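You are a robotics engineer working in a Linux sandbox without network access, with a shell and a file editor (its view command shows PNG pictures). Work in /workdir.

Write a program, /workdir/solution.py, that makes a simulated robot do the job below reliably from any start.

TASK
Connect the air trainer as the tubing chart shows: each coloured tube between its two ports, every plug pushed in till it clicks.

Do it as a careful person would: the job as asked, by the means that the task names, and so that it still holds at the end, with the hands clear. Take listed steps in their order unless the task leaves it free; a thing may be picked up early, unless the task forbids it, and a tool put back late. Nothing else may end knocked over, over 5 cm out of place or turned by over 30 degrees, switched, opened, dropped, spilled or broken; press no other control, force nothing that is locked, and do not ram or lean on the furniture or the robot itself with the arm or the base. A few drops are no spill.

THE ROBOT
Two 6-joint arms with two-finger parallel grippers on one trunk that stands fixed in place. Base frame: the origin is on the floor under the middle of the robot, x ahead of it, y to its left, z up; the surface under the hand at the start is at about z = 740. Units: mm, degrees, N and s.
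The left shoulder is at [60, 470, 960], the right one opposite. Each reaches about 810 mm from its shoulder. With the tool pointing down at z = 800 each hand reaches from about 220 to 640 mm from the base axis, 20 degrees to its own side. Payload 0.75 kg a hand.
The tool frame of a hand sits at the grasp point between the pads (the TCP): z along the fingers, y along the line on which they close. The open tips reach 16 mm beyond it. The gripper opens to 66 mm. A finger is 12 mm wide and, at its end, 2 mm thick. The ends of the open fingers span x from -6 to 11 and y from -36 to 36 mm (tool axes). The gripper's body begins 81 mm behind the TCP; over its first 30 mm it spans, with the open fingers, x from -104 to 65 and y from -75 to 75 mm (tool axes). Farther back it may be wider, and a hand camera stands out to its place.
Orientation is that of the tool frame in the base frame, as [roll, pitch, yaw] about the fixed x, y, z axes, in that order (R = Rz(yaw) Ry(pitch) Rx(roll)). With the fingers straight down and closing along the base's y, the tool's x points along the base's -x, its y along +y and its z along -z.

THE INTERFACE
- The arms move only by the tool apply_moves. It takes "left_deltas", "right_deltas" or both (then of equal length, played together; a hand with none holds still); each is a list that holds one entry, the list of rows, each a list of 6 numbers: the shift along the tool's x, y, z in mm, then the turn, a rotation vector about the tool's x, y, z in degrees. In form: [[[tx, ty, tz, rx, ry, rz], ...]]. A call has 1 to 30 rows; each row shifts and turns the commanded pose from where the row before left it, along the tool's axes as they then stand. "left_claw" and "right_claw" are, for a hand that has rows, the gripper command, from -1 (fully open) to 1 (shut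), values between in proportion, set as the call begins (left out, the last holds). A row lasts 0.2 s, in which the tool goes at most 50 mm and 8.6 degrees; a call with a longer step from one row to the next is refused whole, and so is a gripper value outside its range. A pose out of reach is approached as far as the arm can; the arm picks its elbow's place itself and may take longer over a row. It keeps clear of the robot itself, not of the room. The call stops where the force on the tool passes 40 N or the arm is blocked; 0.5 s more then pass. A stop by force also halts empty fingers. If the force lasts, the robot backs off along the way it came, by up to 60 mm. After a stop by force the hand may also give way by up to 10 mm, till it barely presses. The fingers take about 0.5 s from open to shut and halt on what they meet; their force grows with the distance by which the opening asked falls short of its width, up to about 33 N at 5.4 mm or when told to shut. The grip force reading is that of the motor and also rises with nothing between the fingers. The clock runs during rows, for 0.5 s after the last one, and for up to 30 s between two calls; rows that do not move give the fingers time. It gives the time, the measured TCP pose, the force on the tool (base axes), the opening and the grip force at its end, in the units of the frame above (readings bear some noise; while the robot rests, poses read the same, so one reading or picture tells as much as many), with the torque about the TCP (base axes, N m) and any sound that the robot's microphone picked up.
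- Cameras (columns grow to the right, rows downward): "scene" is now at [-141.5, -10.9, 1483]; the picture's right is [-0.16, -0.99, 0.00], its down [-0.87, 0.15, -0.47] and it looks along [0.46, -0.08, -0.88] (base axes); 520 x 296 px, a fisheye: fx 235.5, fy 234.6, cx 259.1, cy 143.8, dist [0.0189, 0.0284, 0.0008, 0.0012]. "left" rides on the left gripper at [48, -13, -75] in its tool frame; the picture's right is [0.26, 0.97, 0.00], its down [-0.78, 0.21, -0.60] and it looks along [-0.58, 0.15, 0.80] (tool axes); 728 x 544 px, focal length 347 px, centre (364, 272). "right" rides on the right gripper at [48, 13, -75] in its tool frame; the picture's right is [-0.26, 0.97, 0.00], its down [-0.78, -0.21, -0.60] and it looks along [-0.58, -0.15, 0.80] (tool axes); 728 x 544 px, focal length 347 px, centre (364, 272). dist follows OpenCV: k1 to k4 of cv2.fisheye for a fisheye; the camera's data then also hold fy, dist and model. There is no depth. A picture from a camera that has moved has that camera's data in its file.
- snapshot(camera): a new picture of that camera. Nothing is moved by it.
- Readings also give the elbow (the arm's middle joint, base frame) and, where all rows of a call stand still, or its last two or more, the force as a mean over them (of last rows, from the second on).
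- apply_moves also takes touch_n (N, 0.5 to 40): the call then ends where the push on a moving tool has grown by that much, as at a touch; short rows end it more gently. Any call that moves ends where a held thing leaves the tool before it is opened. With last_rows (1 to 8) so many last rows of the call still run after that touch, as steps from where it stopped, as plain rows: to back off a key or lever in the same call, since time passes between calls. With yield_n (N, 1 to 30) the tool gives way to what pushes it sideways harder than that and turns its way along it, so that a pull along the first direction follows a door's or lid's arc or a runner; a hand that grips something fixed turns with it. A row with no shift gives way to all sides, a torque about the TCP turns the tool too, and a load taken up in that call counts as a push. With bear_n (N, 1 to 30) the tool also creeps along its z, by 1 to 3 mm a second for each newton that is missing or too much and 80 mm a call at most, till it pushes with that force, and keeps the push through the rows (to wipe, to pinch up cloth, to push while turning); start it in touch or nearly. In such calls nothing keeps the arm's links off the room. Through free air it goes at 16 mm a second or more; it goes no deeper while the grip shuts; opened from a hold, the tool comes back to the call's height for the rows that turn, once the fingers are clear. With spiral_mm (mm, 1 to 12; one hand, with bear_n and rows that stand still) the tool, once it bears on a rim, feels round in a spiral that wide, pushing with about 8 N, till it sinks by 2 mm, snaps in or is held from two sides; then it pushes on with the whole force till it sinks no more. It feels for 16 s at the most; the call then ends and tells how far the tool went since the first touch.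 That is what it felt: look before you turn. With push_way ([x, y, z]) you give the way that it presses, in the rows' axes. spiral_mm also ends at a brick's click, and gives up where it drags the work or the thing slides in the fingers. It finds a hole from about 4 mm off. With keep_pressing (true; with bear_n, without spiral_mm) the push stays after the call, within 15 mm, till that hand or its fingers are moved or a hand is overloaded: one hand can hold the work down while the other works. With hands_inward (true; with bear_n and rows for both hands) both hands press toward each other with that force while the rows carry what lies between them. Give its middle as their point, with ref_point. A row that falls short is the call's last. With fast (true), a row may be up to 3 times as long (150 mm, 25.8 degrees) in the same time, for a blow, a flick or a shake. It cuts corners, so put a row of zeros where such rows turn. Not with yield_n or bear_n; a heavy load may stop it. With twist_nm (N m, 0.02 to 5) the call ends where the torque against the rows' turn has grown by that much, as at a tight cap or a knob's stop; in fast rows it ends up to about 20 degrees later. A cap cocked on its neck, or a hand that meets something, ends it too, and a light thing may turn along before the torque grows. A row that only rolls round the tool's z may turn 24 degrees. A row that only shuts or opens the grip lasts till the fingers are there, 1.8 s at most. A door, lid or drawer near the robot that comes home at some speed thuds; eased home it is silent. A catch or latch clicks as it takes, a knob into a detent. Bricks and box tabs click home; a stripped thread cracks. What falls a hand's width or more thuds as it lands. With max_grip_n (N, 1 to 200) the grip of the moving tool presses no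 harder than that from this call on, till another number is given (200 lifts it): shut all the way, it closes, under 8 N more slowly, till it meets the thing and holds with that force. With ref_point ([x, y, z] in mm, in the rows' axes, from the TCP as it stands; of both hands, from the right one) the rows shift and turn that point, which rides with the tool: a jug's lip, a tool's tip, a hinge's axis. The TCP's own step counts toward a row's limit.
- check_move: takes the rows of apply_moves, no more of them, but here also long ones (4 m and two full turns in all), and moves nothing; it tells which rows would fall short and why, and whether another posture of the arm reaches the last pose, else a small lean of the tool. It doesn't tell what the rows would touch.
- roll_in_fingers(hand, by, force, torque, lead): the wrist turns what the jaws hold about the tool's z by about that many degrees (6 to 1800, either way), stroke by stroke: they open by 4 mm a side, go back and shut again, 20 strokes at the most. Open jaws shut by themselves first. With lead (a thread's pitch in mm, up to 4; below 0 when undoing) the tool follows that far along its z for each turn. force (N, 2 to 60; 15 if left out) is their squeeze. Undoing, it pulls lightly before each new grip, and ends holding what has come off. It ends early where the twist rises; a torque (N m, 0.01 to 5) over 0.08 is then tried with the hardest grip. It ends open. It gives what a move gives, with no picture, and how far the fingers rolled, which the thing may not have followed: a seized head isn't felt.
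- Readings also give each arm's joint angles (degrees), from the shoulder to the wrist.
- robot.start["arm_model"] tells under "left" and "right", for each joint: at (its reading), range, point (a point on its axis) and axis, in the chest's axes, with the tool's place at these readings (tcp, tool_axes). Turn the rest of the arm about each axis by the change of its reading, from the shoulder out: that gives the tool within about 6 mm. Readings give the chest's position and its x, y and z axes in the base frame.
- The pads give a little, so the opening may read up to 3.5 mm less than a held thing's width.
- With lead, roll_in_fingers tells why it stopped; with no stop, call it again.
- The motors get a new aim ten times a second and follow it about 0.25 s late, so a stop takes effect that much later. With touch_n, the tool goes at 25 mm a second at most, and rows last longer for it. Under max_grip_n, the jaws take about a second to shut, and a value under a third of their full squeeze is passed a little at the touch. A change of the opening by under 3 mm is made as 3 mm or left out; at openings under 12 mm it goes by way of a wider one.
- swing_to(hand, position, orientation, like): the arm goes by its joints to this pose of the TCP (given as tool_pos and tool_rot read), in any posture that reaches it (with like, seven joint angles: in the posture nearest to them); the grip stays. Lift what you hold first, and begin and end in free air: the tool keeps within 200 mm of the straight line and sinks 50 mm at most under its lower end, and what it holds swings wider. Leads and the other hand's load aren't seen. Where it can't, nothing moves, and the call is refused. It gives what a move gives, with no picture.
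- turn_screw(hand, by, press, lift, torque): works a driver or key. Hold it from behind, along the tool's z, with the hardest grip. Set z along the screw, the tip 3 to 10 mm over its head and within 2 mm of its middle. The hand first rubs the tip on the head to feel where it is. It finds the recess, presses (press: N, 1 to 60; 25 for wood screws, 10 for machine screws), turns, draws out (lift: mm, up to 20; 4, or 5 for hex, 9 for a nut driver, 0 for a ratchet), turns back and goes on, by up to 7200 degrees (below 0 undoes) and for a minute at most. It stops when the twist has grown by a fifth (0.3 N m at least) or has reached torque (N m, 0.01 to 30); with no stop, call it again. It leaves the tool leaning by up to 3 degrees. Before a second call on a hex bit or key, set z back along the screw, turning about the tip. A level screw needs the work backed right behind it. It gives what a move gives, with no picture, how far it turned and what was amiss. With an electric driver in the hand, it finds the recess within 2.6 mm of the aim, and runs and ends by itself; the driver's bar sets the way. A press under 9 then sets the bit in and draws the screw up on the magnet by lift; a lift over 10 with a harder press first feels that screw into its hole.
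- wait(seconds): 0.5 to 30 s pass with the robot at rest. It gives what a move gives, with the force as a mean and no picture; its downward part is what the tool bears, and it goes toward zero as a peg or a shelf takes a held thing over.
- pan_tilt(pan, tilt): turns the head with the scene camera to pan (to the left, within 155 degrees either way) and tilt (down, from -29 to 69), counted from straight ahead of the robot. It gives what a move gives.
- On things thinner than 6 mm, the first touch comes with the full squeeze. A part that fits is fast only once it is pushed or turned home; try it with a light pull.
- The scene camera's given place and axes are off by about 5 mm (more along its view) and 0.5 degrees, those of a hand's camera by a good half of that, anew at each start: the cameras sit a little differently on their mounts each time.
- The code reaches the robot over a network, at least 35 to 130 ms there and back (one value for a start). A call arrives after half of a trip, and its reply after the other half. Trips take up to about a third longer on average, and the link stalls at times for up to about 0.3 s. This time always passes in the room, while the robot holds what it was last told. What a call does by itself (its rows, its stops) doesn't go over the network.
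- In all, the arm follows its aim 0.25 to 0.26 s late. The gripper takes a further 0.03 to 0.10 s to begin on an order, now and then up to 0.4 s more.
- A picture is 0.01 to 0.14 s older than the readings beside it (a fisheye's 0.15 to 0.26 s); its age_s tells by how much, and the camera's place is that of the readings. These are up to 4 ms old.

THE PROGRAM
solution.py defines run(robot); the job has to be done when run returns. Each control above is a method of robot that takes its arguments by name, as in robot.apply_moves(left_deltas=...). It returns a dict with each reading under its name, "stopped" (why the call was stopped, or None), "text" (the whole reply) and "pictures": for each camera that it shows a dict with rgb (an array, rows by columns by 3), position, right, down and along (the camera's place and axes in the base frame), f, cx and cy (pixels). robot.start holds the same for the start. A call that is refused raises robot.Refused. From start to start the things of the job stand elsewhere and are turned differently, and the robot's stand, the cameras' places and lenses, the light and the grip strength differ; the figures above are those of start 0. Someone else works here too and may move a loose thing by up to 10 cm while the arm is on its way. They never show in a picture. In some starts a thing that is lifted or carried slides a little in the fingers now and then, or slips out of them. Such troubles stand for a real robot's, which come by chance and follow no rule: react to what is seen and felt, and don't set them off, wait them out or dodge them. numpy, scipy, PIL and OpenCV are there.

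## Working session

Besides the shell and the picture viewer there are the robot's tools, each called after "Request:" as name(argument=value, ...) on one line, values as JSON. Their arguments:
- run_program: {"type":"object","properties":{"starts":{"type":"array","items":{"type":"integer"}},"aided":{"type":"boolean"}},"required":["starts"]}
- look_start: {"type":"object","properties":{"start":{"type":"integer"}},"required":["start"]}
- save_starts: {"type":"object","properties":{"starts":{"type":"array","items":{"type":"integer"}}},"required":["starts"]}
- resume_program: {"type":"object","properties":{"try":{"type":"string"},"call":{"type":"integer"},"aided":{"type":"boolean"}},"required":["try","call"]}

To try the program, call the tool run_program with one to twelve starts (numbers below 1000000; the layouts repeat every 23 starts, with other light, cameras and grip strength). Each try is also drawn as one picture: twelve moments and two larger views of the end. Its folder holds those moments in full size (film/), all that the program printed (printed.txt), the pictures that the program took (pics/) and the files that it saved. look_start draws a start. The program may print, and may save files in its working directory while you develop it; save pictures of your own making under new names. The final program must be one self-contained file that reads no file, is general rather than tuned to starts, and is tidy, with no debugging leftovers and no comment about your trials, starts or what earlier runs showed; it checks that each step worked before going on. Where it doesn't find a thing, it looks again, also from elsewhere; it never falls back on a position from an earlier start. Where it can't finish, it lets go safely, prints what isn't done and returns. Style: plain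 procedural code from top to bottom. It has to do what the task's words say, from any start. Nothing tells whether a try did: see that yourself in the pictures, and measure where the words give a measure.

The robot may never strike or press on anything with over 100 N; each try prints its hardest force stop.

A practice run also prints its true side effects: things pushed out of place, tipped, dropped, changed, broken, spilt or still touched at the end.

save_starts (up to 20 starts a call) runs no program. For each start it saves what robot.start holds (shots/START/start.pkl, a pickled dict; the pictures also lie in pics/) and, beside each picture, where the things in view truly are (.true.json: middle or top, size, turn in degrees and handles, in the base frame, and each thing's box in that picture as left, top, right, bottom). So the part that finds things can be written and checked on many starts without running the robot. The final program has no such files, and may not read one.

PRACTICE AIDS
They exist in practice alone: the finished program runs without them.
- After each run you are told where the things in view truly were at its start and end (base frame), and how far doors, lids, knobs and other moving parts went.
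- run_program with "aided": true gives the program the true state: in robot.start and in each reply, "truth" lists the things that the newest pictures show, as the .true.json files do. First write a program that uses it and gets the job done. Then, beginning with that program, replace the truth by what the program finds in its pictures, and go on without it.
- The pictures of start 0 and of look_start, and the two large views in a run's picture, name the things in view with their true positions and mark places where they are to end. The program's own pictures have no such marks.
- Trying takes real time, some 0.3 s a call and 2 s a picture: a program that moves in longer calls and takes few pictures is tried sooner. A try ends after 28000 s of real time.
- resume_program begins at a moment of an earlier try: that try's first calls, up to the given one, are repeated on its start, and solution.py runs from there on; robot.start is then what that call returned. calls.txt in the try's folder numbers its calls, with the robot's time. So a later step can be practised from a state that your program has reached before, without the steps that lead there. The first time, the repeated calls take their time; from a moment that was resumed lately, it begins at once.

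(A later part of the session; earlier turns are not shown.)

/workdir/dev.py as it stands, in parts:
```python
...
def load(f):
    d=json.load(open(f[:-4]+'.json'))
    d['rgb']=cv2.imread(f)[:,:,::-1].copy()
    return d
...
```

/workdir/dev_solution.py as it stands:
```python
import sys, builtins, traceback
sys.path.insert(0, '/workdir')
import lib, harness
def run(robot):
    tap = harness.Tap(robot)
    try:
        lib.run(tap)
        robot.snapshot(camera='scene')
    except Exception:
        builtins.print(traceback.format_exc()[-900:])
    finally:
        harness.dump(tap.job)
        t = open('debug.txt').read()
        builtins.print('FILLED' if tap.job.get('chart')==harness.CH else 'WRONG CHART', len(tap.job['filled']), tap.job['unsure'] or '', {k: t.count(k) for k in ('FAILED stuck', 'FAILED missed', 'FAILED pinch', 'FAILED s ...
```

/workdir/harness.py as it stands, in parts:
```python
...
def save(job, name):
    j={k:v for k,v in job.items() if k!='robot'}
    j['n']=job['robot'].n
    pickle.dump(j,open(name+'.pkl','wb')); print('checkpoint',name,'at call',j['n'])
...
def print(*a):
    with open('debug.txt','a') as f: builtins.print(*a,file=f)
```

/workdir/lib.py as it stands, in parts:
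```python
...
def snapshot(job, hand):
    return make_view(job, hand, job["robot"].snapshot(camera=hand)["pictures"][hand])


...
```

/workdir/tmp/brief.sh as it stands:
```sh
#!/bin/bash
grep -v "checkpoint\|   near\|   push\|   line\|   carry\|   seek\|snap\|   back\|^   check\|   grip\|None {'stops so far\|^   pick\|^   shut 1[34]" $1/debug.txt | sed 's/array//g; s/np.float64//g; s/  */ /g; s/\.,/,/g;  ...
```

Request:
run_program(starts=[69,70,71,97,98,100,101,102,103,104,105,118])

```text
start 69: the program ran to its end; ended at 557 s after 460 calls; force stops 0; side effects: none; picture: runs/059_start69/film.png
truly, at the start (base frame, mm): red link tube middle [329.0, 30.0, 743.0]; red tube plug middle [478.0, 41.0, 747.0], turned -116.0 degrees; red tube plug middle [412.0, -94.0, 747.0], turned -116.0 degrees; green link tube middle [380.0, 177.0, 743.0]; green tube plug middle [474.0, 191.0, 747.0], turned -103.0 degrees; green tube plug middle [459.0, 124.0, 747.0], turned -102.0 degrees; yellow link tube middle [259.0, -236.0, 745.0]; yellow tube plug middle [351.0, -213.0, 748.0], turned -97.0 degrees; yellow tube plug middle [344.0, -279.0, 748.0], turned -96.0 degrees; blue link tube middle [309.0, 319.0, 743.0]; blue tube plug middle [409.0, 313.0, 747.0], turned -113.0 degrees; blue tube plug middle [382.0, 251.0, 747.0], turned -113.0 degrees; orange link tube middle [326.0, -229.0, 743.0]; orange tube plug middle [405.0, -149.0, 747.0], turned -62.0 degrees; orange tube plug middle [436.0, -209.0, 747.0], turned -62.0 degrees; start valve button middle [567.0, 63.0, 830.0], slid to -0.0 (shut 0.0, open 5.0)
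truly, at the end (base frame, mm): red link tube middle [402.0, 68.0, 757.0]; red tube plug middle [509.0, 222.0, 780.0], turned -90.0 degrees; green link tube middle [422.0, 129.0, 767.0]; green tube plug middle [509.0, 168.0, 780.0], turned -90.0 degrees; green tube plug middle [509.0, 88.0, 780.0], turned -90.0 degrees; yellow link tube middle [422.0, -2.0, 778.0]; yellow tube plug middle [509.0, -41.0, 780.0], turned 89.0 degrees; yellow tube plug middle [509.0, 37.0, 780.0], turned 90.0 degrees; blue link tube middle [419.0, -189.0, 765.0]; blue tube plug middle [509.0, -247.0, 780.0], turned -90.0 degrees; orange link tube middle [412.0, -266.0, 761.0]; orange tube plug middle [509.0, -179.0, 780.0], turned -90.0 degrees; orange tube plug middle [509.0, -353.0, 780.0], turned -90.0 degrees
truly, parts that move: start valve button slides from 0 (shut) to 5 (open) mm: -0 at the start, -0 to -0 on the way, -0 at the end
FILLED 10  {'   shift': 2, 'SIDESTEP': 1, 'CHART': 1}

start 70: the program ran to its end; ended at 586 s after 491 calls; force stops 0; side effects: none; picture: runs/059_start70/film.png
truly, at the start (base frame, mm): red link tube middle [309.0, 86.0, 743.0]; red tube plug middle [423.0, 183.0, 747.0], turned -80.0 degrees; red tube plug middle [450.0, 35.0, 747.0], turned -80.0 degrees; green link tube middle [362.0, 308.0, 745.0]; green tube plug middle [451.0, 337.0, 747.0], turned -94.0 degrees; green tube plug middle [450.0, 268.0, 747.0], turned -93.0 degrees; yellow link tube middle [295.0, -225.0, 743.0]; yellow tube plug middle [373.0, -172.0, 747.0], turned -77.0 degrees; yellow tube plug middle [389.0, -238.0, 747.0], turned -77.0 degrees; blue link tube middle [370.0, 386.0, 744.0]; blue tube plug middle [448.0, 455.0, 747.0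], turned -64.0 degrees; blue tube plug middle [463.0, 392.0, 748.0], turned -65.0 degrees; orange link tube middle [287.0, -1.0, 744.0]; orange tube plug middle [382.0, 59.0, 747.0], turned -76.0 degrees; orange tube plug middle [399.0, -7.0, 747.0], turned -75.0 degrees; start valve button middle [567.0, 213.0, 830.0], slid to -0.0 (shut 0.0, open 5.0)
truly, at the end (base frame, mm): red link tube middle [402.0, 219.0, 757.0]; red tube plug middle [509.0, 63.0, 780.0], turned -90.0 degrees; green link tube middle [422.0, 278.0, 767.0]; green tube plug middle [509.0, 318.0, 780.0], turned -90.0 degrees; green tube plug middle [509.0, 238.0, 780.0], turned -90.0 degrees; yellow link tube middle [422.0, 148.0, 769.0]; yellow tube plug middle [509.0, 187.0, 780.0], turned -90.0 degrees; yellow tube plug middle [509.0, 109.0, 780.0], turned -90.0 degrees; blue link tube middle [419.0, -38.0, 771.0]; blue tube plug middle [509.0, -97.0, 780.0], turned 90.0 degrees; blue tube plug middle [509.0, 17.0, 780.0], turned 89.0 degrees; orange link tube middle [412.0, -113.0, 766.0]; orange tube plug middle [509.0, -203.0, 780.0], turned 90.0 degrees; orange tube plug middle [509.0, -29.0, 780.0], turned 90.0 degrees
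truly, parts that move: start valve button slides from 0 (shut) to 5 (open) mm: -0 at the start, -0 to -0 on the way, -0 at the end
FILLED 10  {'   shift': 3, 'CHART': 2}

start 71: the program ran to its end; ended at 526 s after 461 calls; force stops 0; side effects: none; picture: runs/059_start71/film.png
truly, at the start (base frame, mm): red link tube middle [332.0, 32.0, 743.0]; red tube plug middle [479.0, 58.0, 747.0], turned -110.0 degrees; red tube plug middle [428.0, -83.0, 747.0], turned -110.0 degrees; green link tube middle [363.0, 146.0, 743.0]; green tube plug middle [452.0, 178.0, 747.0], turned -91.0 degrees; green tube plug middle [451.0, 110.0, 747.0], turned -91.0 degrees; yellow link tube middle [322.0, -275.0, 743.0]; yellow tube plug middle [416.0, -265.0, 747.0], turned -105.0 degrees; yellow tube plug middle [399.0, -331.0, 747.0], turned -105.0 degrees; blue link tube middle [288.0, 344.0, 743.0]; blue tube plug middle [385.0, 369.0, 747.0], turned -96.0 degrees; blue tube plug middle [378.0, 301.0, 747.0], turned -96.0 degrees; orange link tube middle [290.0, -182.0, 743.0]; orange tube plug middle [392.0, -134.0, 747.0], turned -82.0 degrees; orange tube plug middle [401.0, -202.0, 747.0], turned -82.0 degrees; start valve button middle [567.0, 113.0, 830.0], slid to -0.0 (shut 0.0, open 5.0)
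truly, at the end (base frame, mm): red link tube middle [402.0, 117.0, 756.0]; red tube plug middle [509.0, 272.0, 780.0], turned -90.0 degrees; green link tube middle [422.0, 178.0, 766.0]; green tube plug middle [509.0, 218.0, 780.0], turned -90.0 degrees; green tube plug middle [509.0, 138.0, 780.0], turned -90.0 degrees; yellow link tube middle [424.0, 46.0, 763.0]; yellow tube plug middle [509.0, 87.0, 780.0], turned -90.0 degrees; yellow tube plug middle [509.0, 9.0, 780.0], turned -90.0 degrees; blue link tube middle [420.0, -143.0, 768.0]; blue tube plug middle [509.0, -197.0, 780.0], turned 92.0 degrees; orange link tube middle [412.0, -216.0, 761.0]; orange tube plug middle [509.0, -303.0, 780.0], turned -90.0 degrees
truly, parts that move: start valve button slides from 0 (shut) to 5 (open) mm: -0 at the start, -0 to -0 on the way, -0 at the end
FILLED 10  {'   shift': 2, 'SIDESTEP': 2, 'CHART': 1}

start 97: the program ran to its end; ended at 623 s after 489 calls; force stops 0; side effects: none; picture: runs/059_start97/film.png
truly, at the start (base frame, mm): red link tube middle [282.0, 11.0, 743.0]; red tube plug middle [414.0, 83.0, 747.0], turned -92.0 degrees; red tube plug middle [409.0, -74.0, 747.0], turned -92.0 degrees; green link tube middle [304.0, 224.0, 743.0]; green tube plug middle [399.0, 219.0, 747.0], turned -114.0 degrees; green tube plug middle [371.0, 157.0, 747.0], turned -114.0 degrees; yellow link tube middle [350.0, -259.0, 743.0]; yellow tube plug middle [435.0, -216.0, 747.0], turned -84.0 degrees; yellow tube plug middle [442.0, -284.0, 747.0], turned -84.0 degrees; blue link tube middle [381.0, 400.0, 743.0]; blue tube plug middle [478.0, 425.0, 747.0], turned -96.0 degrees; blue tube plug middle [471.0, 357.0, 747.0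], turned -96.0 degrees; orange link tube middle [371.0, -79.0, 744.0]; orange tube plug middle [470.0, -31.0, 747.0], turned -84.0 degrees; orange tube plug middle [482.0, -97.0, 747.0], turned -83.0 degrees; start valve button middle [567.0, 213.0, 830.0], slid to -0.0 (shut 0.0, open 5.0)
truly, at the end (base frame, mm): red link tube middle [402.0, 218.0, 757.0]; red tube plug middle [509.0, 63.0, 780.0], turned -90.0 degrees; green link tube middle [422.0, 278.0, 768.0]; green tube plug middle [509.0, 318.0, 780.0], turned -90.0 degrees; green tube plug middle [509.0, 238.0, 780.0], turned -90.0 degrees; yellow link tube middle [422.0, 150.0, 770.0]; yellow tube plug middle [509.0, 187.0, 780.0], turned -90.0 degrees; yellow tube plug middle [509.0, 109.0, 780.0], turned -90.0 degrees; blue link tube middle [419.0, -39.0, 767.0]; blue tube plug middle [509.0, 17.0, 780.0], turned -90.0 degrees; blue tube plug middle [509.0, -97.0, 780.0], turned -89.0 degrees; orange link tube middle [412.0, -116.0, 761.0]; orange tube plug middle [509.0, -29.0, 780.0], turned -90.0 degrees; orange tube plug middle [509.0, -203.0, 780.0], turned -90.0 degrees
truly, parts that move: start valve button slides from 0 (shut) to 5 (open) mm: -0 at the start, -0 to -0 on the way, -0 at the end
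FILLED 10  {'   shift': 2, 'RETAKE': 1, 'CHART': 1}

start 98: the program ran to its end; ended at 808 s after 699 calls; force stops 0; side effects: none; picture: runs/059_start98/film.png
truly, at the start (base frame, mm): red link tube middle [297.0, -66.0, 744.0]; red tube plug middle [381.0, 58.0, 748.0], turned -62.0 degrees; red tube plug middle [446.0, -73.0, 747.0], turned -66.0 degrees; green link tube middle [362.0, 51.0, 743.0]; green tube plug middle [424.0, 123.0, 747.0], turned -62.0 degrees; green tube plug middle [457.0, 63.0, 747.0], turned -62.0 degrees; yellow link tube middle [370.0, -334.0, 743.0]; yellow tube plug middle [461.0, -361.0, 747.0], turned -127.0 degrees; yellow tube plug middle [420.0, -415.0, 747.0], turned -127.0 degrees; blue link tube middle [382.0, 180.0, 743.0]; blue tube plug middle [437.0, 263.0, 747.0], turned -54.0 degrees; blue tube plug middle [477.0, 208.0, 747.0], turned -54.0 degrees; orange link tube middle [329.0, -142.0, 744.0]; orange tube plug middle [442.0, -138.0, 748.0], turned -104.0 degrees; orange tube plug middle [421.0, -202.0, 747.0], turned -105.0 degrees; start valve button middle [567.0, 63.0, 830.0], slid to -0.0 (shut 0.0, open 5.0)
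truly, at the end (base frame, mm): red link tube middle [402.0, 67.0, 757.0]; red tube plug middle [509.0, 222.0, 780.0], turned -90.0 degrees; green link tube middle [423.0, 129.0, 765.0]; green tube plug middle [509.0, 168.0, 780.0], turned -90.0 degrees; green tube plug middle [509.0, 88.0, 780.0], turned -90.0 degrees; yellow link tube middle [422.0, -3.0, 770.0]; yellow tube plug middle [509.0, 37.0, 780.0], turned -90.0 degrees; yellow tube plug middle [509.0, -41.0, 780.0], turned -90.0 degrees; orange link tube middle [412.0, -265.0, 761.0]; orange tube plug middle [509.0, -179.0, 780.0], turned -90.0 degrees; orange tube plug middle [509.0, -353.0, 780.0], turned -90.0 degrees
truly, parts that move: start valve button slides from 0 (shut) to 5 (open) mm: -0 at the start, -0 to -0 on the way, -0 at the end
FILLED 8  {'FAILED stuck': 1, '   shift': 2, 'LOST': 1, 'NOT FOUND': 5, 'thud': 2, 'back 0': 1, 'CHART': 1}

start 100: the program ran to its end; ended at 648 s after 527 calls; force stops 0; side effects: none; picture: runs/059_start100/film.png
truly, at the start (base frame, mm): red link tube middle [325.0, 167.0, 743.0]; red tube plug middle [449.0, 251.0, 747.0], turned -86.0 degrees; red tube plug middle [459.0, 101.0, 747.0], turned -86.0 degrees; green link tube middle [276.0, 241.0, 744.0]; green tube plug middle [326.0, 321.0, 747.0], turned -53.0 degrees; green tube plug middle [367.0, 267.0, 747.0], turned -53.0 degrees; yellow link tube middle [386.0, -185.0, 743.0]; yellow tube plug middle [472.0, -146.0, 747.0], turned -86.0 degrees; yellow tube plug middle [476.0, -214.0, 747.0], turned -86.0 degrees; blue link tube middle [411.0, 586.0, 743.0]; blue tube plug middle [505.0, 554.0, 747.0], turned -129.0 degrees; blue tube plug middle [463.0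, 501.0, 747.0], turned -129.0 degrees; orange link tube middle [305.0, 5.0, 743.0]; orange tube plug middle [415.0, 27.0, 747.0], turned -96.0 degrees; orange tube plug middle [408.0, -40.0, 747.0], turned -96.0 degrees; start valve button middle [567.0, 263.0, 830.0], slid to -0.0 (shut 0.0, open 5.0)
truly, at the end (base frame, mm): red link tube middle [403.0, 268.0, 757.0]; red tube plug middle [509.0, 113.0, 780.0], turned -90.0 degrees; green link tube middle [423.0, 330.0, 766.0]; green tube plug middle [509.0, 368.0, 780.0], turned -90.0 degrees; green tube plug middle [509.0, 288.0, 780.0], turned -90.0 degrees; yellow link tube middle [422.0, 199.0, 772.0]; yellow tube plug middle [509.0, 237.0, 780.0], turned -90.0 degrees; yellow tube plug middle [509.0, 159.0, 780.0], turned -90.0 degrees; blue link tube middle [420.0, 8.0, 763.0]; blue tube plug middle [509.0, 67.0, 780.0], turned -90.0 degrees; blue tube plug middle [509.0, -47.0, 780.0], turned -90.0 degrees; orange link tube middle [412.0, -65.0, 760.0]; orange tube plug middle [509.0, 21.0, 780.0], turned -90.0 degrees
truly, parts that move: start valve button slides from 0 (shut) to 5 (open) mm: -0 at the start, -0 to -0 on the way, -0 at the end
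FILLED 10  {'FAILED stuck': 1, 'FAILED missed': 1, '   shift': 2, '   draw': 1, 'SIDESTEP': 2, 'CHART': 1}

start 101: the program ran to its end; ended at 643 s after 533 calls; force stops 0; side effects: none; picture: runs/059_start101/film.png
truly, at the start (base frame, mm): red link tube middle [325.0, 43.0, 743.0]; red tube plug middle [422.0, 157.0, 747.0], turned -70.0 degrees; red tube plug middle [473.0, 16.0, 747.0], turned -70.0 degrees; green link tube middle [297.0, 282.0, 743.0]; green tube plug middle [391.0, 292.0, 747.0], turned -105.0 degrees; green tube plug middle [374.0, 226.0, 747.0], turned -105.0 degrees; yellow link tube middle [358.0, -189.0, 743.0]; yellow tube plug middle [446.0, -155.0, 748.0], turned -90.0 degrees; yellow tube plug middle [447.0, -223.0, 747.0], turned -90.0 degrees; blue link tube middle [425.0, 401.0, 743.0]; blue tube plug middle [506.0, 460.0, 747.0], turned -74.0 degrees; blue tube plug middle [525.0, 395.0, 747.0], turned -74.0 degrees; orange link tube middle [413.0, -135.0, 743.0]; orange tube plug middle [487.0, -107.0, 747.0], turned -57.0 degrees; orange tube plug middle [524.0, -164.0, 747.0], turned -57.0 degrees; start valve button middle [617.0, 213.0, 830.0], slid to -0.0 (shut 0.0, open 5.0)
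truly, at the end (base frame, mm): red link tube middle [453.0, 217.0, 757.0]; red tube plug middle [559.0, 372.0, 780.0], turned -90.0 degrees; red tube plug middle [559.0, 63.0, 780.0], turned -90.0 degrees; green link tube middle [472.0, 278.0, 766.0]; green tube plug middle [559.0, 318.0, 780.0], turned -90.0 degrees; green tube plug middle [559.0, 238.0, 780.0], turned -90.0 degrees; yellow link tube middle [472.0, 149.0, 768.0]; yellow tube plug middle [559.0, 187.0, 780.0], turned -90.0 degrees; yellow tube plug middle [559.0, 109.0, 780.0], turned -90.0 degrees; blue link tube middle [470.0, -40.0, 763.0]; blue tube plug middle [559.0, 17.0, 780.0], turned -90.0 degrees; blue tube plug middle [559.0, -97.0, 780.0], turned -89.0 degrees; orange link tube middle [477.0, -93.0, 762.0]; orange tube plug middle [559.0, -29.0, 780.0], turned -90.0 degrees; orange tube plug middle [559.0, -203.0, 780.0], turned -90.0 degrees; start valve button middle [617.0, 213.0, 830.0], slid to -0.0 (shut 0.0, open 5.0)
truly, parts that move: start valve button slides from 0 (shut) to 5 (open) mm: -0 at the start, -0 to -0 on the way, -0 at the end
FILLED 10  {'FAILED stuck': 2, '   shift': 2, 'COVERED': 1, '   draw': 1, 'CHART': 1}

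start 102: the program ran to its end; ended at 595 s after 503 calls; force stops 0; side effects: none; picture: runs/059_start102/film.png
truly, at the start (base frame, mm): red link tube middle [319.0, -60.0, 743.0]; red tube plug middle [423.0, 48.0, 747.0], turned -74.0 degrees; red tube plug middle [464.0, -96.0, 747.0], turned -74.0 degrees; green link tube middle [274.0, 126.0, 743.0]; green tube plug middle [369.0, 123.0, 747.0], turned -113.0 degrees; green tube plug middle [342.0, 60.0, 747.0], turned -113.0 degrees; yellow link tube middle [351.0, -302.0, 743.0]; yellow tube plug middle [435.0, -258.0, 747.0], turned -83.0 degrees; yellow tube plug middle [443.0, -326.0, 747.0], turned -83.0 degrees; blue link tube middle [344.0, 357.0, 743.0]; blue tube plug middle [443.0, 363.0, 747.0], turned -106.0 degrees; blue tube plug middle [424.0, 298.0, 747.0], turned -106.0 degrees; orange link tube middle [280.0, -113.0, 744.0]; orange tube plug middle [390.0, -91.0, 747.0], turned -95.0 degrees; orange tube plug middle [382.0, -158.0, 747.0], turned -97.0 degrees; start valve button middle [567.0, 113.0, 830.0], slid to -0.0 (shut 0.0, open 5.0)
truly, at the end (base frame, mm): red link tube middle [403.0, 120.0, 756.0]; red tube plug middle [509.0, 272.0, 780.0], turned -90.0 degrees; green link tube middle [422.0, 178.0, 768.0]; green tube plug middle [509.0, 218.0, 780.0], turned -90.0 degrees; green tube plug middle [509.0, 138.0, 780.0], turned -90.0 degrees; yellow link tube middle [424.0, 39.0, 766.0]; yellow tube plug middle [509.0, 87.0, 780.0], turned -91.0 degrees; yellow tube plug middle [509.0, 9.0, 780.0], turned -90.0 degrees; blue link tube middle [419.0, -140.0, 765.0]; blue tube plug middle [509.0, -197.0, 780.0], turned -90.0 degrees; orange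 link tube middle [412.0, -216.0, 760.0]; orange tube plug middle [509.0, -303.0, 780.0], turned -90.0 degrees
truly, parts that move: start valve button slides from 0 (shut) to 5 (open) mm: -0 at the start, -0 to -0 on the way, -0 at the end
FILLED 10  {'FAILED stuck': 1, '   shift': 2, 'COVERED': 1, 'SIDESTEP': 2, 'CHART': 1}

start 103: the program ran to its end; ended at 607 s after 482 calls; force stops 0; side effects: none; picture: runs/059_start103/film.png
truly, at the start (base frame, mm): red link tube middle [299.0, 29.0, 743.0]; red tube plug middle [383.0, 153.0, 747.0], turned -64.0 degrees; red tube plug middle [448.0, 17.0, 747.0], turned -64.0 degrees; green link tube middle [333.0, 252.0, 743.0]; green tube plug middle [416.0, 297.0, 747.0], turned -83.0 degrees; green tube plug middle [425.0, 230.0, 747.0], turned -83.0 degrees; yellow link tube middle [311.0, -236.0, 743.0]; yellow tube plug middle [405.0, -248.0, 747.0], turned -118.0 degrees; yellow tube plug middle [373.0, -308.0, 747.0], turned -118.0 degrees; blue link tube middle [310.0, 412.0, 743.0]; blue tube plug middle [410.0, 407.0, 747.0], turned -113.0 degrees; blue tube plug middle [384.0, 344.0, 747.0], turned -113.0 degrees; orange link tube middle [363.0, -130.0, 743.0]; orange tube plug middle [446.0, -55.0, 747.0], turned -65.0 degrees; orange tube plug middle [474.0, -117.0, 747.0], turned -65.0 degrees; start valve button middle [567.0, 163.0, 830.0], slid to -0.0 (shut 0.0, open 5.0)
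truly, at the end (base frame, mm): red link tube middle [403.0, 168.0, 757.0]; red tube plug middle [509.0, 322.0, 780.0], turned -90.0 degrees; red tube plug middle [509.0, 13.0, 780.0], turned -90.0 degrees; green link tube middle [422.0, 228.0, 767.0]; green tube plug middle [509.0, 268.0, 780.0], turned -90.0 degrees; green tube plug middle [509.0, 188.0, 780.0], turned -90.0 degrees; yellow link tube middle [422.0, 99.0, 770.0]; yellow tube plug middle [509.0, 137.0, 780.0], turned -90.0 degrees; yellow tube plug middle [509.0, 59.0, 780.0], turned -90.0 degrees; blue link tube middle [419.0, -90.0, 765.0]; blue tube plug middle [509.0, -33.0, 780.0], turned -91.0 degrees; blue tube plug middle [509.0, -147.0, 780.0], turned -90.0 degrees; orange link tube middle [412.0, -166.0, 761.0]; orange tube plug middle [509.0, -79.0, 780.0], turned -90.0 degrees; orange tube plug middle [509.0, -253.0, 780.0], turned -90.0 degrees
truly, parts that move: start valve button slides from 0 (shut) to 5 (open) mm: -0 at the start, -0 to -0 on the way, -0 at the end
FILLED 10  {'   shift': 2, 'CHART': 1}

start 104: the program ran to its end; ended at 605 s after 496 calls; force stops 0; side effects: none; picture: runs/059_start104/film.png
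truly, at the start (base frame, mm): red link tube middle [293.0, 46.0, 743.0]; red tube plug middle [420.0, 125.0, 747.0], turned -88.0 degrees; red tube plug middle [424.0, -25.0, 747.0], turned -88.0 degrees; green link tube middle [328.0, 190.0, 743.0]; green tube plug middle [404.0, 246.0, 747.0], turned -74.0 degrees; green tube plug middle [423.0, 181.0, 747.0], turned -74.0 degrees; yellow link tube middle [293.0, -332.0, 743.0]; yellow tube plug middle [365.0, -270.0, 747.0], turned -70.0 degrees; yellow tube plug middle [388.0, -334.0, 747.0], turned -70.0 degrees; blue link tube middle [366.0, 403.0, 743.0]; blue tube plug middle [465.0, 391.0, 747.0], turned -117.0 degrees; blue tube plug middle [434.0, 330.0, 747.0], turned -117.0 degrees; orange link tube middle [304.0, -207.0, 743.0]; orange tube plug middle [387.0, -132.0, 747.0], turned -66.0 degrees; orange tube plug middle [415.0, -194.0, 747.0], turned -66.0 degrees; start valve button middle [567.0, 113.0, 830.0], slid to -0.0 (shut 0.0, open 5.0)
truly, at the end (base frame, mm): red link tube middle [403.0, 117.0, 757.0]; red tube plug middle [509.0, 272.0, 780.0], turned -90.0 degrees; green link tube middle [422.0, 178.0, 767.0]; green tube plug middle [509.0, 218.0, 780.0], turned -90.0 degrees; green tube plug middle [509.0, 138.0, 780.0], turned -90.0 degrees; yellow link tube middle [422.0, 48.0, 769.0]; yellow tube plug middle [509.0, 87.0, 780.0], turned -90.0 degrees; yellow tube plug middle [509.0, 9.0, 780.0], turned -91.0 degrees; blue link tube middle [419.0, -140.0, 765.0]; blue tube plug middle [509.0, -197.0, 780.0], turned -89.0 degrees; orange link tube middle [412.0, -216.0, 761.0]; orange tube plug middle [509.0, -303.0, 780.0], turned -90.0 degrees
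truly, parts that move: start valve button slides from 0 (shut) to 5 (open) mm: -0 at the start, -0 to -0 on the way, -0 at the end
FILLED 10  {'   shift': 2, '   draw': 1, 'SIDESTEP': 1, 'CHART': 1}

start 105: the program ran to its end; ended at 621 s after 502 calls; force stops 0; side effects: none; picture: runs/059_start105/film.png
truly, at the start (base frame, mm): red link tube middle [259.0, 57.0, 743.0]; red tube plug middle [397.0, 115.0, 747.0], turned -97.0 degrees; red tube plug middle [377.0, -34.0, 747.0], turned -97.0 degrees; green link tube middle [338.0, 197.0, 743.0]; green tube plug middle [402.0, 268.0, 747.0], turned -63.0 degrees; green tube plug middle [433.0, 207.0, 747.0], turned -63.0 degrees; yellow link tube middle [271.0, -262.0, 743.0]; yellow tube plug middle [344.0, -203.0, 747.0], turned -72.0 degrees; yellow tube plug middle [365.0, -267.0, 747.0], turned -72.0 degrees; blue link tube middle [352.0, 311.0, 743.0]; blue tube plug middle [413.0, 390.0, 747.0], turned -57.0 degrees; blue tube plug middle [449.0, 333.0, 747.0], turned -57.0 degrees; orange link tube middle [363.0, -104.0, 743.0]; orange tube plug middle [449.0, -33.0, 747.0], turned -68.0 degrees; orange tube plug middle [475.0, -95.0, 747.0], turned -68.0 degrees; tubing chart middle [743.0, 137.0, 873.0], turned -88.0 degrees
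truly, at the end (base frame, mm): red link tube middle [402.0, 168.0, 757.0]; red tube plug middle [509.0, 322.0, 780.0], turned -90.0 degrees; red tube plug middle [509.0, 13.0, 780.0], turned -90.0 degrees; green link tube middle [422.0, 228.0, 767.0]; green tube plug middle [509.0, 268.0, 780.0], turned -90.0 degrees; green tube plug middle [509.0, 188.0, 780.0], turned -90.0 degrees; yellow link tube middle [423.0, 99.0, 766.0]; yellow tube plug middle [509.0, 137.0, 780.0], turned -90.0 degrees; yellow tube plug middle [509.0, 59.0, 780.0], turned -90.0 degrees; blue link tube middle [419.0, -88.0, 773.0]; blue tube plug middle [509.0, -147.0, 780.0], turned 90.0 degrees; blue tube plug middle [510.0, -33.0, 780.0], turned 90.0 degrees; orange link tube middle [412.0, -166.0, 761.0]; orange tube plug middle [509.0, -79.0, 780.0], turned -90.0 degrees; orange tube plug middle [509.0, -253.0, 780.0], turned -90.0 degrees; start valve button middle [567.0, 163.0, 830.0], slid to -0.0 (shut 0.0, open 5.0)
truly, parts that move: start valve button slides from 0 (shut) to 5 (open) mm: -0 at the start, -0 to -0 on the way, -0 at the end
FILLED 10  {'   shift': 2, 'SIDESTEP': 1, 'CHART': 1}

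start 118: the program ran to its end; ended at 656 s after 516 calls; force stops 0; side effects: none; picture: runs/059_start118/film.png
truly, at the start (base frame, mm): red link tube middle [374.0, -135.0, 743.0]; red tube plug middle [449.0, -6.0, 747.0], turned -60.0 degrees; red tube plug middle [523.0, -136.0, 747.0], turned -60.0 degrees; green link tube middle [372.0, 172.0, 743.0]; green tube plug middle [466.0, 184.0, 747.0], turned -104.0 degrees; green tube plug middle [450.0, 117.0, 747.0], turned -104.0 degrees; yellow link tube middle [307.0, -350.0, 743.0]; yellow tube plug middle [383.0, -293.0, 747.0], turned -74.0 degrees; yellow tube plug middle [401.0, -358.0, 747.0], turned -74.0 degrees; blue link tube middle [274.0, 235.0, 743.0]; blue tube plug middle [358.0, 289.0, 747.0], turned -77.0 degrees; blue tube plug middle [373.0, 223.0, 747.0], turned -77.0 degrees; orange link tube middle [414.0, -296.0, 743.0]; orange tube plug middle [509.0, -237.0, 747.0], turned -76.0 degrees; orange tube plug middle [526.0, -303.0, 747.0], turned -76.0 degrees; start valve button middle [617.0, 63.0, 830.0], slid to -0.0 (shut 0.0, open 5.0)
truly, at the end (base frame, mm): red link tube middle [452.0, 68.0, 757.0]; red tube plug middle [559.0, 222.0, 780.0], turned -90.0 degrees; green link tube middle [472.0, 128.0, 767.0]; green tube plug middle [559.0, 168.0, 780.0], turned -90.0 degrees; green tube plug middle [559.0, 88.0, 780.0], turned -90.0 degrees; yellow link tube middle [472.0, -2.0, 769.0]; yellow tube plug middle [559.0, 37.0, 780.0], turned -90.0 degrees; yellow tube plug middle [559.0, -41.0, 780.0], turned -90.0 degrees; blue link tube middle [469.0, -191.0, 765.0]; orange link tube middle [462.0, -265.0, 761.0]; orange tube plug middle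 [559.0, -179.0, 780.0], turned -90.0 degrees
truly, parts that move: start valve button slides from 0 (shut) to 5 (open) mm: -0 at the start, -0 to -0 on the way, -0 at the end
FILLED 10  {'   shift': 3, 'CHART': 1}
```

```bash
cd /workdir; tmp/brief.sh runs/059_start98 | cut -c1-200; grep -n "blue call" runs/059_start98/debug.txt | head -3; awk '/blue call/{f=1} f' runs/059_start98/debug.txt | head -30 | cut -c1-200; ls runs/059_start98/v | tail -n +50 | head -30 | tr '\n' ' '
```

```text
trainer [518.2 57. 779.4] -0.7954534352781418
CHART 0 370 ['red', 'green', 'green', 'yellow', 'yellow', 'red', 'blue', 'orange', 'blue', 'orange']
green call 43 [[424, 117, 746], 28, 1, [456, 56, 745], 28, 2] [False, 0.0, 1, 'left', 21]
green call 77 [[454, 47, 747], -11, 2] [False, 0.0, 2, 'left', 21]
orange call 114 [[ 416, -206, 747], -15, 9, [ 438, -142, 748], -14, 7] [False, 0.6, 9, 'right', 21]
orange call 150 [[ 460, -136, 748], 19, 7] [False, 0.1, 7, 'right', 21]
red call 203 [[404, 108, 749], 42, 0, [ 475, -227, 746], -13, 5] [False, 0.0, 0, 'left', 21]
red call 243 [[ 417, -212, 747], -77, 5] [False, 0.0, 5, 'right', 21]
yellow call 279 [[ 453, -363, 748], -38, 3, [ 412, -417, 751], -38, 4] [False, 3.0, 3, 'right', 28]
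 traced 47 plans 4 crossing 24
 shift right whole 136 [ 324.8 -303.1 742.6] 51 39 cost 0.1 to [449.6 -8.5 739.6]
 aside [ 0, -0, 0], -1.0
 shut 2.3 miss [ 1.4 1.2 -0.2 0.1 -0.1 -0. ]
yellow call 308 [[425, -35, 748], 6, 4, [417, 23, 748], -3, 3] [False, 0.1, 4, 'right', 21]
 [call 319] stopped in row 1 right hand: the held thing left the tool 
 LOST
 FAILED stuck
yellow call 323 [[409, -30, 750], 5, 4, [412, 24, 747], -6, 3] [False, 0.8, 4, 'right', 28]
yellow call 357 [[426, 38, 747], 33, 3] [False, 1.1, 3, 'left', 21]
blue call 395 [[477, 201, 749], 37, 8, [438, 256, 748], 35, 6] []
 traced 33 plans 0 crossing 26
 traced 47 plans 3 crossing 27
 shift left whole 136 [345.4 134. 742.6] 329 -59 cost 0.2 to [ 415.1 -115.7 739.6]
 aside [-0.8, -1.3, 0. ], 3.0
 shut 2.5 miss [-1.1 1.7 0.2 0.5 0.5 0.1]
 [call 426] thud, thud
blue NOT FOUND
blue NOT FOUND
blue NOT FOUND
blue NOT FOUND
blue NOT FOUND
Not done: no plug has clicked home in MAIN VALVE 4.
Not done: no plug has clicked home in CYLINDER A.
177:blue call 395 [(array([477., 201., 749.]), 37, 8), (array([438., 256., 748.]), 35, 6)] []
blue call 395 [(array([477., 201., 749.]), 37, 8), (array([438., 256., 748.]), 35, 6)] []
   traced 33 plans 0 crossing 26
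   traced 47 plans 3 crossing 27
   shift left whole 136 [345.4 134.  742.6] 329 -59 cost 0.2 to [ 415.1 -115.7  739.6]
   aside (array([-0.8, -1.3,  0. ]), np.float64(3.0))
   shut 2.5 miss [-1.1  1.7  0.2  0.5  0.5  0.1]
checkpoint c425 at call 425
  [call 426]  thud, thud
blue NOT FOUND
checkpoint c474 at call 474
   check [0, 1, 2, 3] {0: 15.6, 1: 16.2, 2: 16.4, 3: 16.2, 4: None}
   check [4, 5, 6, 7] {3: 15.5, 4: 15.5, 5: 15.6, 6: 0.0, 7: 15.7}
   check [8, 9] {8: 0.0, 9: 15.0, 7: 14.8}
checkpoint c481 at call 481
blue NOT FOUND
checkpoint c528 at call 528
   check [0, 1, 2, 3] {0: 15.4, 1: 16.0, 2: 16.2, 3: 16.1, 4: None}
   check [4, 5, 6, 7] {3: 15.8, 4: 15.7, 5: 15.8, 6: 0.0, 7: 15.7}
   check [8, 9] {8: 0.0, 9: 15.3, 7: 14.7}
checkpoint c535 at call 535
blue NOT FOUND
checkpoint c582 at call 582
   check [0, 1, 2, 3] {0: 15.6, 1: 16.3, 2: 16.5, 3: 16.4, 4: None}
   check [4, 5, 6, 7] {3: 15.3, 4: 15.3, 5: 15.5, 6: 0.0, 7: 15.6}
   check [8, 9] {8: 0.0, 9: 15.6, 7: 15.1}
checkpoint c589 at call 589
blue NOT FOUND
checkpoint c636 at call 636
   check [0, 1, 2, 3] {0: 16.0, 1: 16.6, 2: 16.9, 3: 16.7, 4: None}
   check [4, 5, 6, 7] {3: 15.2, 4: 15.3, 5: 15.5, 6: 0.0, 7: 15.7}
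0371_line.pkl 0373_line.pkl 0395_find.pkl 0397_trace.pkl 0399_trace.pkl 0405_pinch.pkl 0407_pinch.pkl 0429_find.pkl 0431_find.pkl 0433_find.pkl 0435_find.pkl 0437_find.pkl 0440_find.pkl 0443_find.pkl 0446_find.pkl 0449_find.pkl 0452_find.pkl 0455_find.pkl 0457_find.pkl 0460_find.pkl 0462_find.pkl 0465_find.pkl 0468_find.pkl 0470_find.pkl 0472_find.pkl 0474_find.pkl 0476_check.pkl 0479_check.pkl 0481_check.pkl 0483_find.pkl 
```

View /workdir/runs/059_start98/film.png

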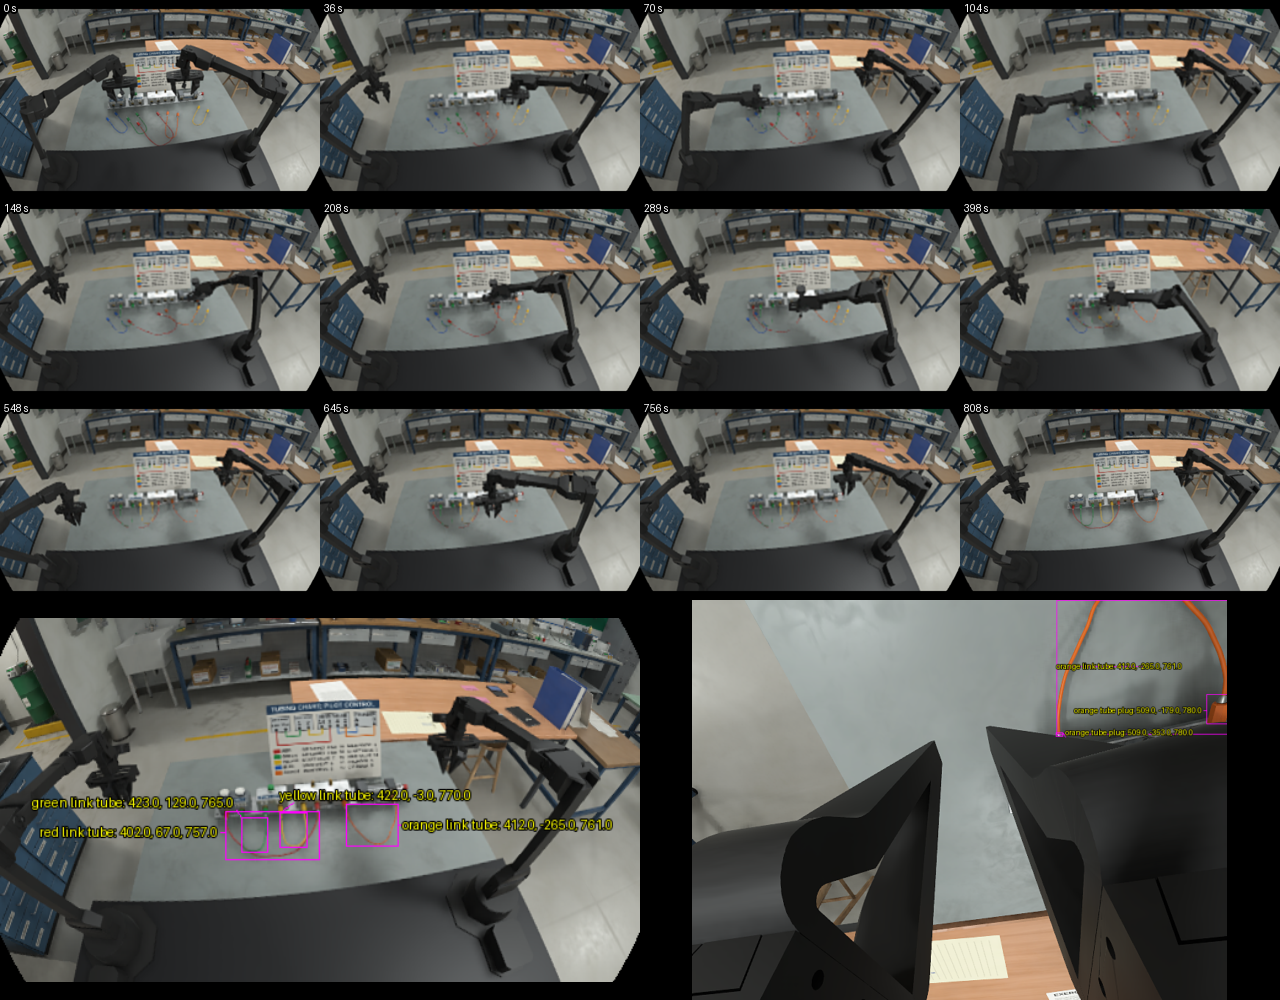

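```bash
cd /workdir; python3 - <<'E'
import pickle, numpy as np
log=pickle.load(open('runs/059_start98/log.pkl','rb'))
for n,name,kw,r in log:
    if 410<=n<=427:
        h='left' if 'left_deltas' in kw else 'right' if 'right_deltas' in kw else None
        if h: print(n,len(kw[h+'_deltas'][0]),h,round(r['time'],1),r[h+'_tool_pos'],r[h+'_tool_rot'],r[h+'_grip_width'],r[h+'_force'],r.get('heard'))
        else: print(n,name,kw)
E
cat > solution.py <<'E'
import pickle, numpy as np
from PIL import Image
def run(robot):
    for k in range(1):
        for cam in ('scene','left','right'):
            r=robot.snapshot(camera=cam)
            print(k, [(t['centre'],t.get('corners'),t.get('tilt')) for t in r.get('truth',[]) if 'blue' in str(t)])
            Image.fromarray(r['pictures'][cam]['rgb'].astype('uint8')).save(f'{cam}_{k}.png')
E
```

```text
410 2 left 471.7 [345.6, 140.7, 760.0] [178.6, -2.2, 149.3] 16.8 [-1.5, 0.6, 1.7] None
411 1 left 472.5 [345.4, 140.6, 756.3] [178.8, -2.4, 149.6] 16.6 [-3.7, 4.4, 6.6] None
412 1 left 473.4 [345.3, 139.7, 756.3] [179.0, -2.3, 149.6] 2.5 [-3.9, 4.3, 9.5] None
413 3 left 474.6 [345.5, 140.0, 789.0] [178.9, -2.0, 149.6] 2.5 [1.8, -2.0, -2.9] None
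414 3 left 475.8 [346.4, 140.0, 840.4] [178.8, -1.5, 149.6] 2.5 [0.5, -0.1, -3.0] None
415 3 left 476.9 [345.7, 140.7, 888.5] [178.8, -1.4, 149.7] 2.5 [0.5, 0.8, -2.3] None
416 3 left 478.1 [345.5, 140.9, 937.1] [178.8, -1.4, 149.8] 2.3 [0.5, -0.3, -2.2] None
417 3 left 479.3 [345.9, 140.7, 986.7] [178.8, -1.4, 149.8] 2.3 [0.2, 0.3, -2.8] None
418 3 left 480.4 [357.4, 90.0, 986.0] [179.2, -2.2, 138.1] 2.3 [-4.2, 5.4, -2.8] None
419 3 left 481.6 [371.1, 44.0, 985.9] [179.3, 7.6, 126.0] 2.3 [-3.0, 4.3, -1.5] None
420 3 left 482.8 [378.8, -8.9, 988.4] [159.7, 7.3, 111.6] 2.3 [-4.3, 7.1, -1.5] None
421 3 left 483.9 [400.4, -53.8, 984.0] [159.3, 16.5, 96.7] 2.3 [-4.5, 7.3, -2.1] None
422 3 left 485.1 [412.0, -99.2, 982.7] [147.8, 23.6, 76.3] 2.3 [3.8, -8.9, 0.2] None
423 29 left 491.6 [254.1, -106.7, 767.8] [-169.4, 18.0, 93.6] 2.3 [2.9, -8.6, -2.7] None
424 1 left 493.0 [254.5, -106.2, 767.8] [-169.3, 18.0, 93.6] 18.4 [0.4, 0.9, 0.3] None
425 5 left 494.5 [262.9, -97.3, 812.9] [-169.8, 18.4, 93.7] 18.4 [2.9, -6.5, -1.9] None
426 3 left 495.7 [264.7, -96.0, 870.7] [-170.3, 18.6, 93.5] 18.4 [-0.4, 1.1, -2.9] thud, thud
427 19 left 500.1 [388.9, 453.7, 1003.7] [-179.3, -6.1, -179.3] 18.4 [3.6, 0.0, -0.1] None
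```

Request:
resume_program(try="059_start98", call=423, aided=true)

```text
start 98: the program ran to its end; ended at 492 s after 3 calls; force stops 0; side effects: blue link is still touched; picture: runs/060_start98/film.png
truly, at the start (base frame, mm): red link tube middle [297.0, -66.0, 744.0]; red tube plug middle [381.0, 58.0, 748.0], turned -62.0 degrees; red tube plug middle [446.0, -73.0, 747.0], turned -66.0 degrees; green link tube middle [362.0, 51.0, 743.0]; green tube plug middle [424.0, 123.0, 747.0], turned -62.0 degrees; green tube plug middle [457.0, 63.0, 747.0], turned -62.0 degrees; yellow link tube middle [370.0, -334.0, 743.0]; yellow tube plug middle [461.0, -361.0, 747.0], turned -127.0 degrees; yellow tube plug middle [420.0, -415.0, 747.0], turned -127.0 degrees; blue link tube middle [382.0, 180.0, 743.0]; blue tube plug middle [437.0, 263.0, 747.0], turned -54.0 degrees; blue tube plug middle [477.0, 208.0, 747.0], turned -54.0 degrees; orange link tube middle [329.0, -142.0, 744.0]; orange tube plug middle [442.0, -138.0, 748.0], turned -104.0 degrees; orange tube plug middle [421.0, -202.0, 747.0], turned -105.0 degrees; start valve button middle [567.0, 63.0, 830.0], slid to -0.0 (shut 0.0, open 5.0)
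truly, at the end (base frame, mm): red link tube middle [402.0, 67.0, 757.0]; blue link tube middle [238.0, -121.0, 739.0]; orange link tube middle [412.0, -265.0, 761.0]; orange tube plug middle [509.0, -179.0, 780.0], turned -90.0 degrees
truly, parts that move: start valve button slides from 0 (shut) to 5 (open) mm: -0 at the start, -0 to -0 on the way, -0 at the end
0 [([239.0, -120.0, 738.0], [[159.0, -75.0, 673.0], [343.0, -194.0, 747.0], [343.0, -194.0, 747.0], [159.0, -75.0, 673.0]], None), ([154.0, -76.0, 651.0], None, 14), ([365.0, -200.0, 749.0], None, 94)]
0 [([238.0, -121.0, 738.0], [[160.0, -75.0, 672.0], [340.0, -198.0, 747.0], [340.0, -198.0, 747.0], [160.0, -75.0, 672.0]], None)]
0 [([238.0, -121.0, 739.0], [[160.0, -75.0, 672.0], [340.0, -196.0, 748.0], [340.0, -196.0, 748.0], [160.0, -75.0, 672.0]], None)]
```

Request:
resume_program(try="059_start98", call=422, aided=true)

```text
start 98: the program ran to its end; ended at 486 s after 3 calls; force stops 0; side effects: blue link is still touched; picture: runs/061_start98/film.png
truly, at the start (base frame, mm): red link tube middle [297.0, -66.0, 744.0]; red tube plug middle [381.0, 58.0, 748.0], turned -62.0 degrees; red tube plug middle [446.0, -73.0, 747.0], turned -66.0 degrees; green link tube middle [362.0, 51.0, 743.0]; green tube plug middle [424.0, 123.0, 747.0], turned -62.0 degrees; green tube plug middle [457.0, 63.0, 747.0], turned -62.0 degrees; yellow link tube middle [370.0, -334.0, 743.0]; yellow tube plug middle [461.0, -361.0, 747.0], turned -127.0 degrees; yellow tube plug middle [420.0, -415.0, 747.0], turned -127.0 degrees; blue link tube middle [382.0, 180.0, 743.0]; blue tube plug middle [437.0, 263.0, 747.0], turned -54.0 degrees; blue tube plug middle [477.0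, 208.0, 747.0], turned -54.0 degrees; orange link tube middle [329.0, -142.0, 744.0]; orange tube plug middle [442.0, -138.0, 748.0], turned -104.0 degrees; orange tube plug middle [421.0, -202.0, 747.0], turned -105.0 degrees; start valve button middle [567.0, 63.0, 830.0], slid to -0.0 (shut 0.0, open 5.0)
truly, at the end (base frame, mm): red link tube middle [402.0, 67.0, 757.0]; green link tube middle [423.0, 129.0, 765.0]; yellow link tube middle [422.0, -3.0, 770.0]; blue link tube middle [424.0, -120.0, 914.0]; blue tube plug middle [424.0, -157.0, 841.0], turned -104.0 degrees; orange link tube middle [412.0, -265.0, 761.0]; orange tube plug middle [509.0, -179.0, 780.0], turned -90.0 degrees; orange tube plug middle [509.0, -353.0, 780.0], turned -90.0 degrees; tubing chart middle [759.0, -149.0, 873.0], turned -90.0 degrees
truly, parts that move: start valve button slides from 0 (shut) to 5 (open) mm: -0 at the start, -0 to -0 on the way, -0 at the end
0 [([403.0, -115.0, 914.0], [[390.0, -151.0, 863.0], [391.0, -151.0, 868.0], [417.0, -87.0, 941.0], [404.0, -92.0, 887.0]], None), ([388.0, -99.0, 804.0], None, 14), ([387.0, -152.0, 841.0], None, 9)]
0 [([398.0, -110.0, 915.0], [[380.0, -143.0, 864.0], [401.0, -135.0, 966.0], [415.0, -86.0, 942.0], [382.0, -83.0, 828.0]], None), ([376.0, -142.0, 842.0], None, 13)]
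0 [([423.0, -119.0, 914.0], [[410.0, -146.0, 933.0], [419.0, -153.0, 863.0], [447.0, -110.0, 827.0], [425.0, -89.0, 937.0]], None), ([421.0, -155.0, 840.0], None, 5)]
```

```bash
cd /workdir; cp dev_solution.py solution.py; python3 - <<'E'
import cv2,numpy as np
rows=[]
for d in ('runs/061_start98/','runs/060_start98/'):
    a=cv2.resize(cv2.imread(d+'scene_0.png')[70:250,150:390],(640,480))
    b=cv2.resize(cv2.imread(d+'left_0.png')[::-1,::-1],(640,480))
    rows.append(np.hstack([a,b]))
cv2.imwrite('tmp/m.png',np.vstack(rows))
E
```

```text
(no output)
```

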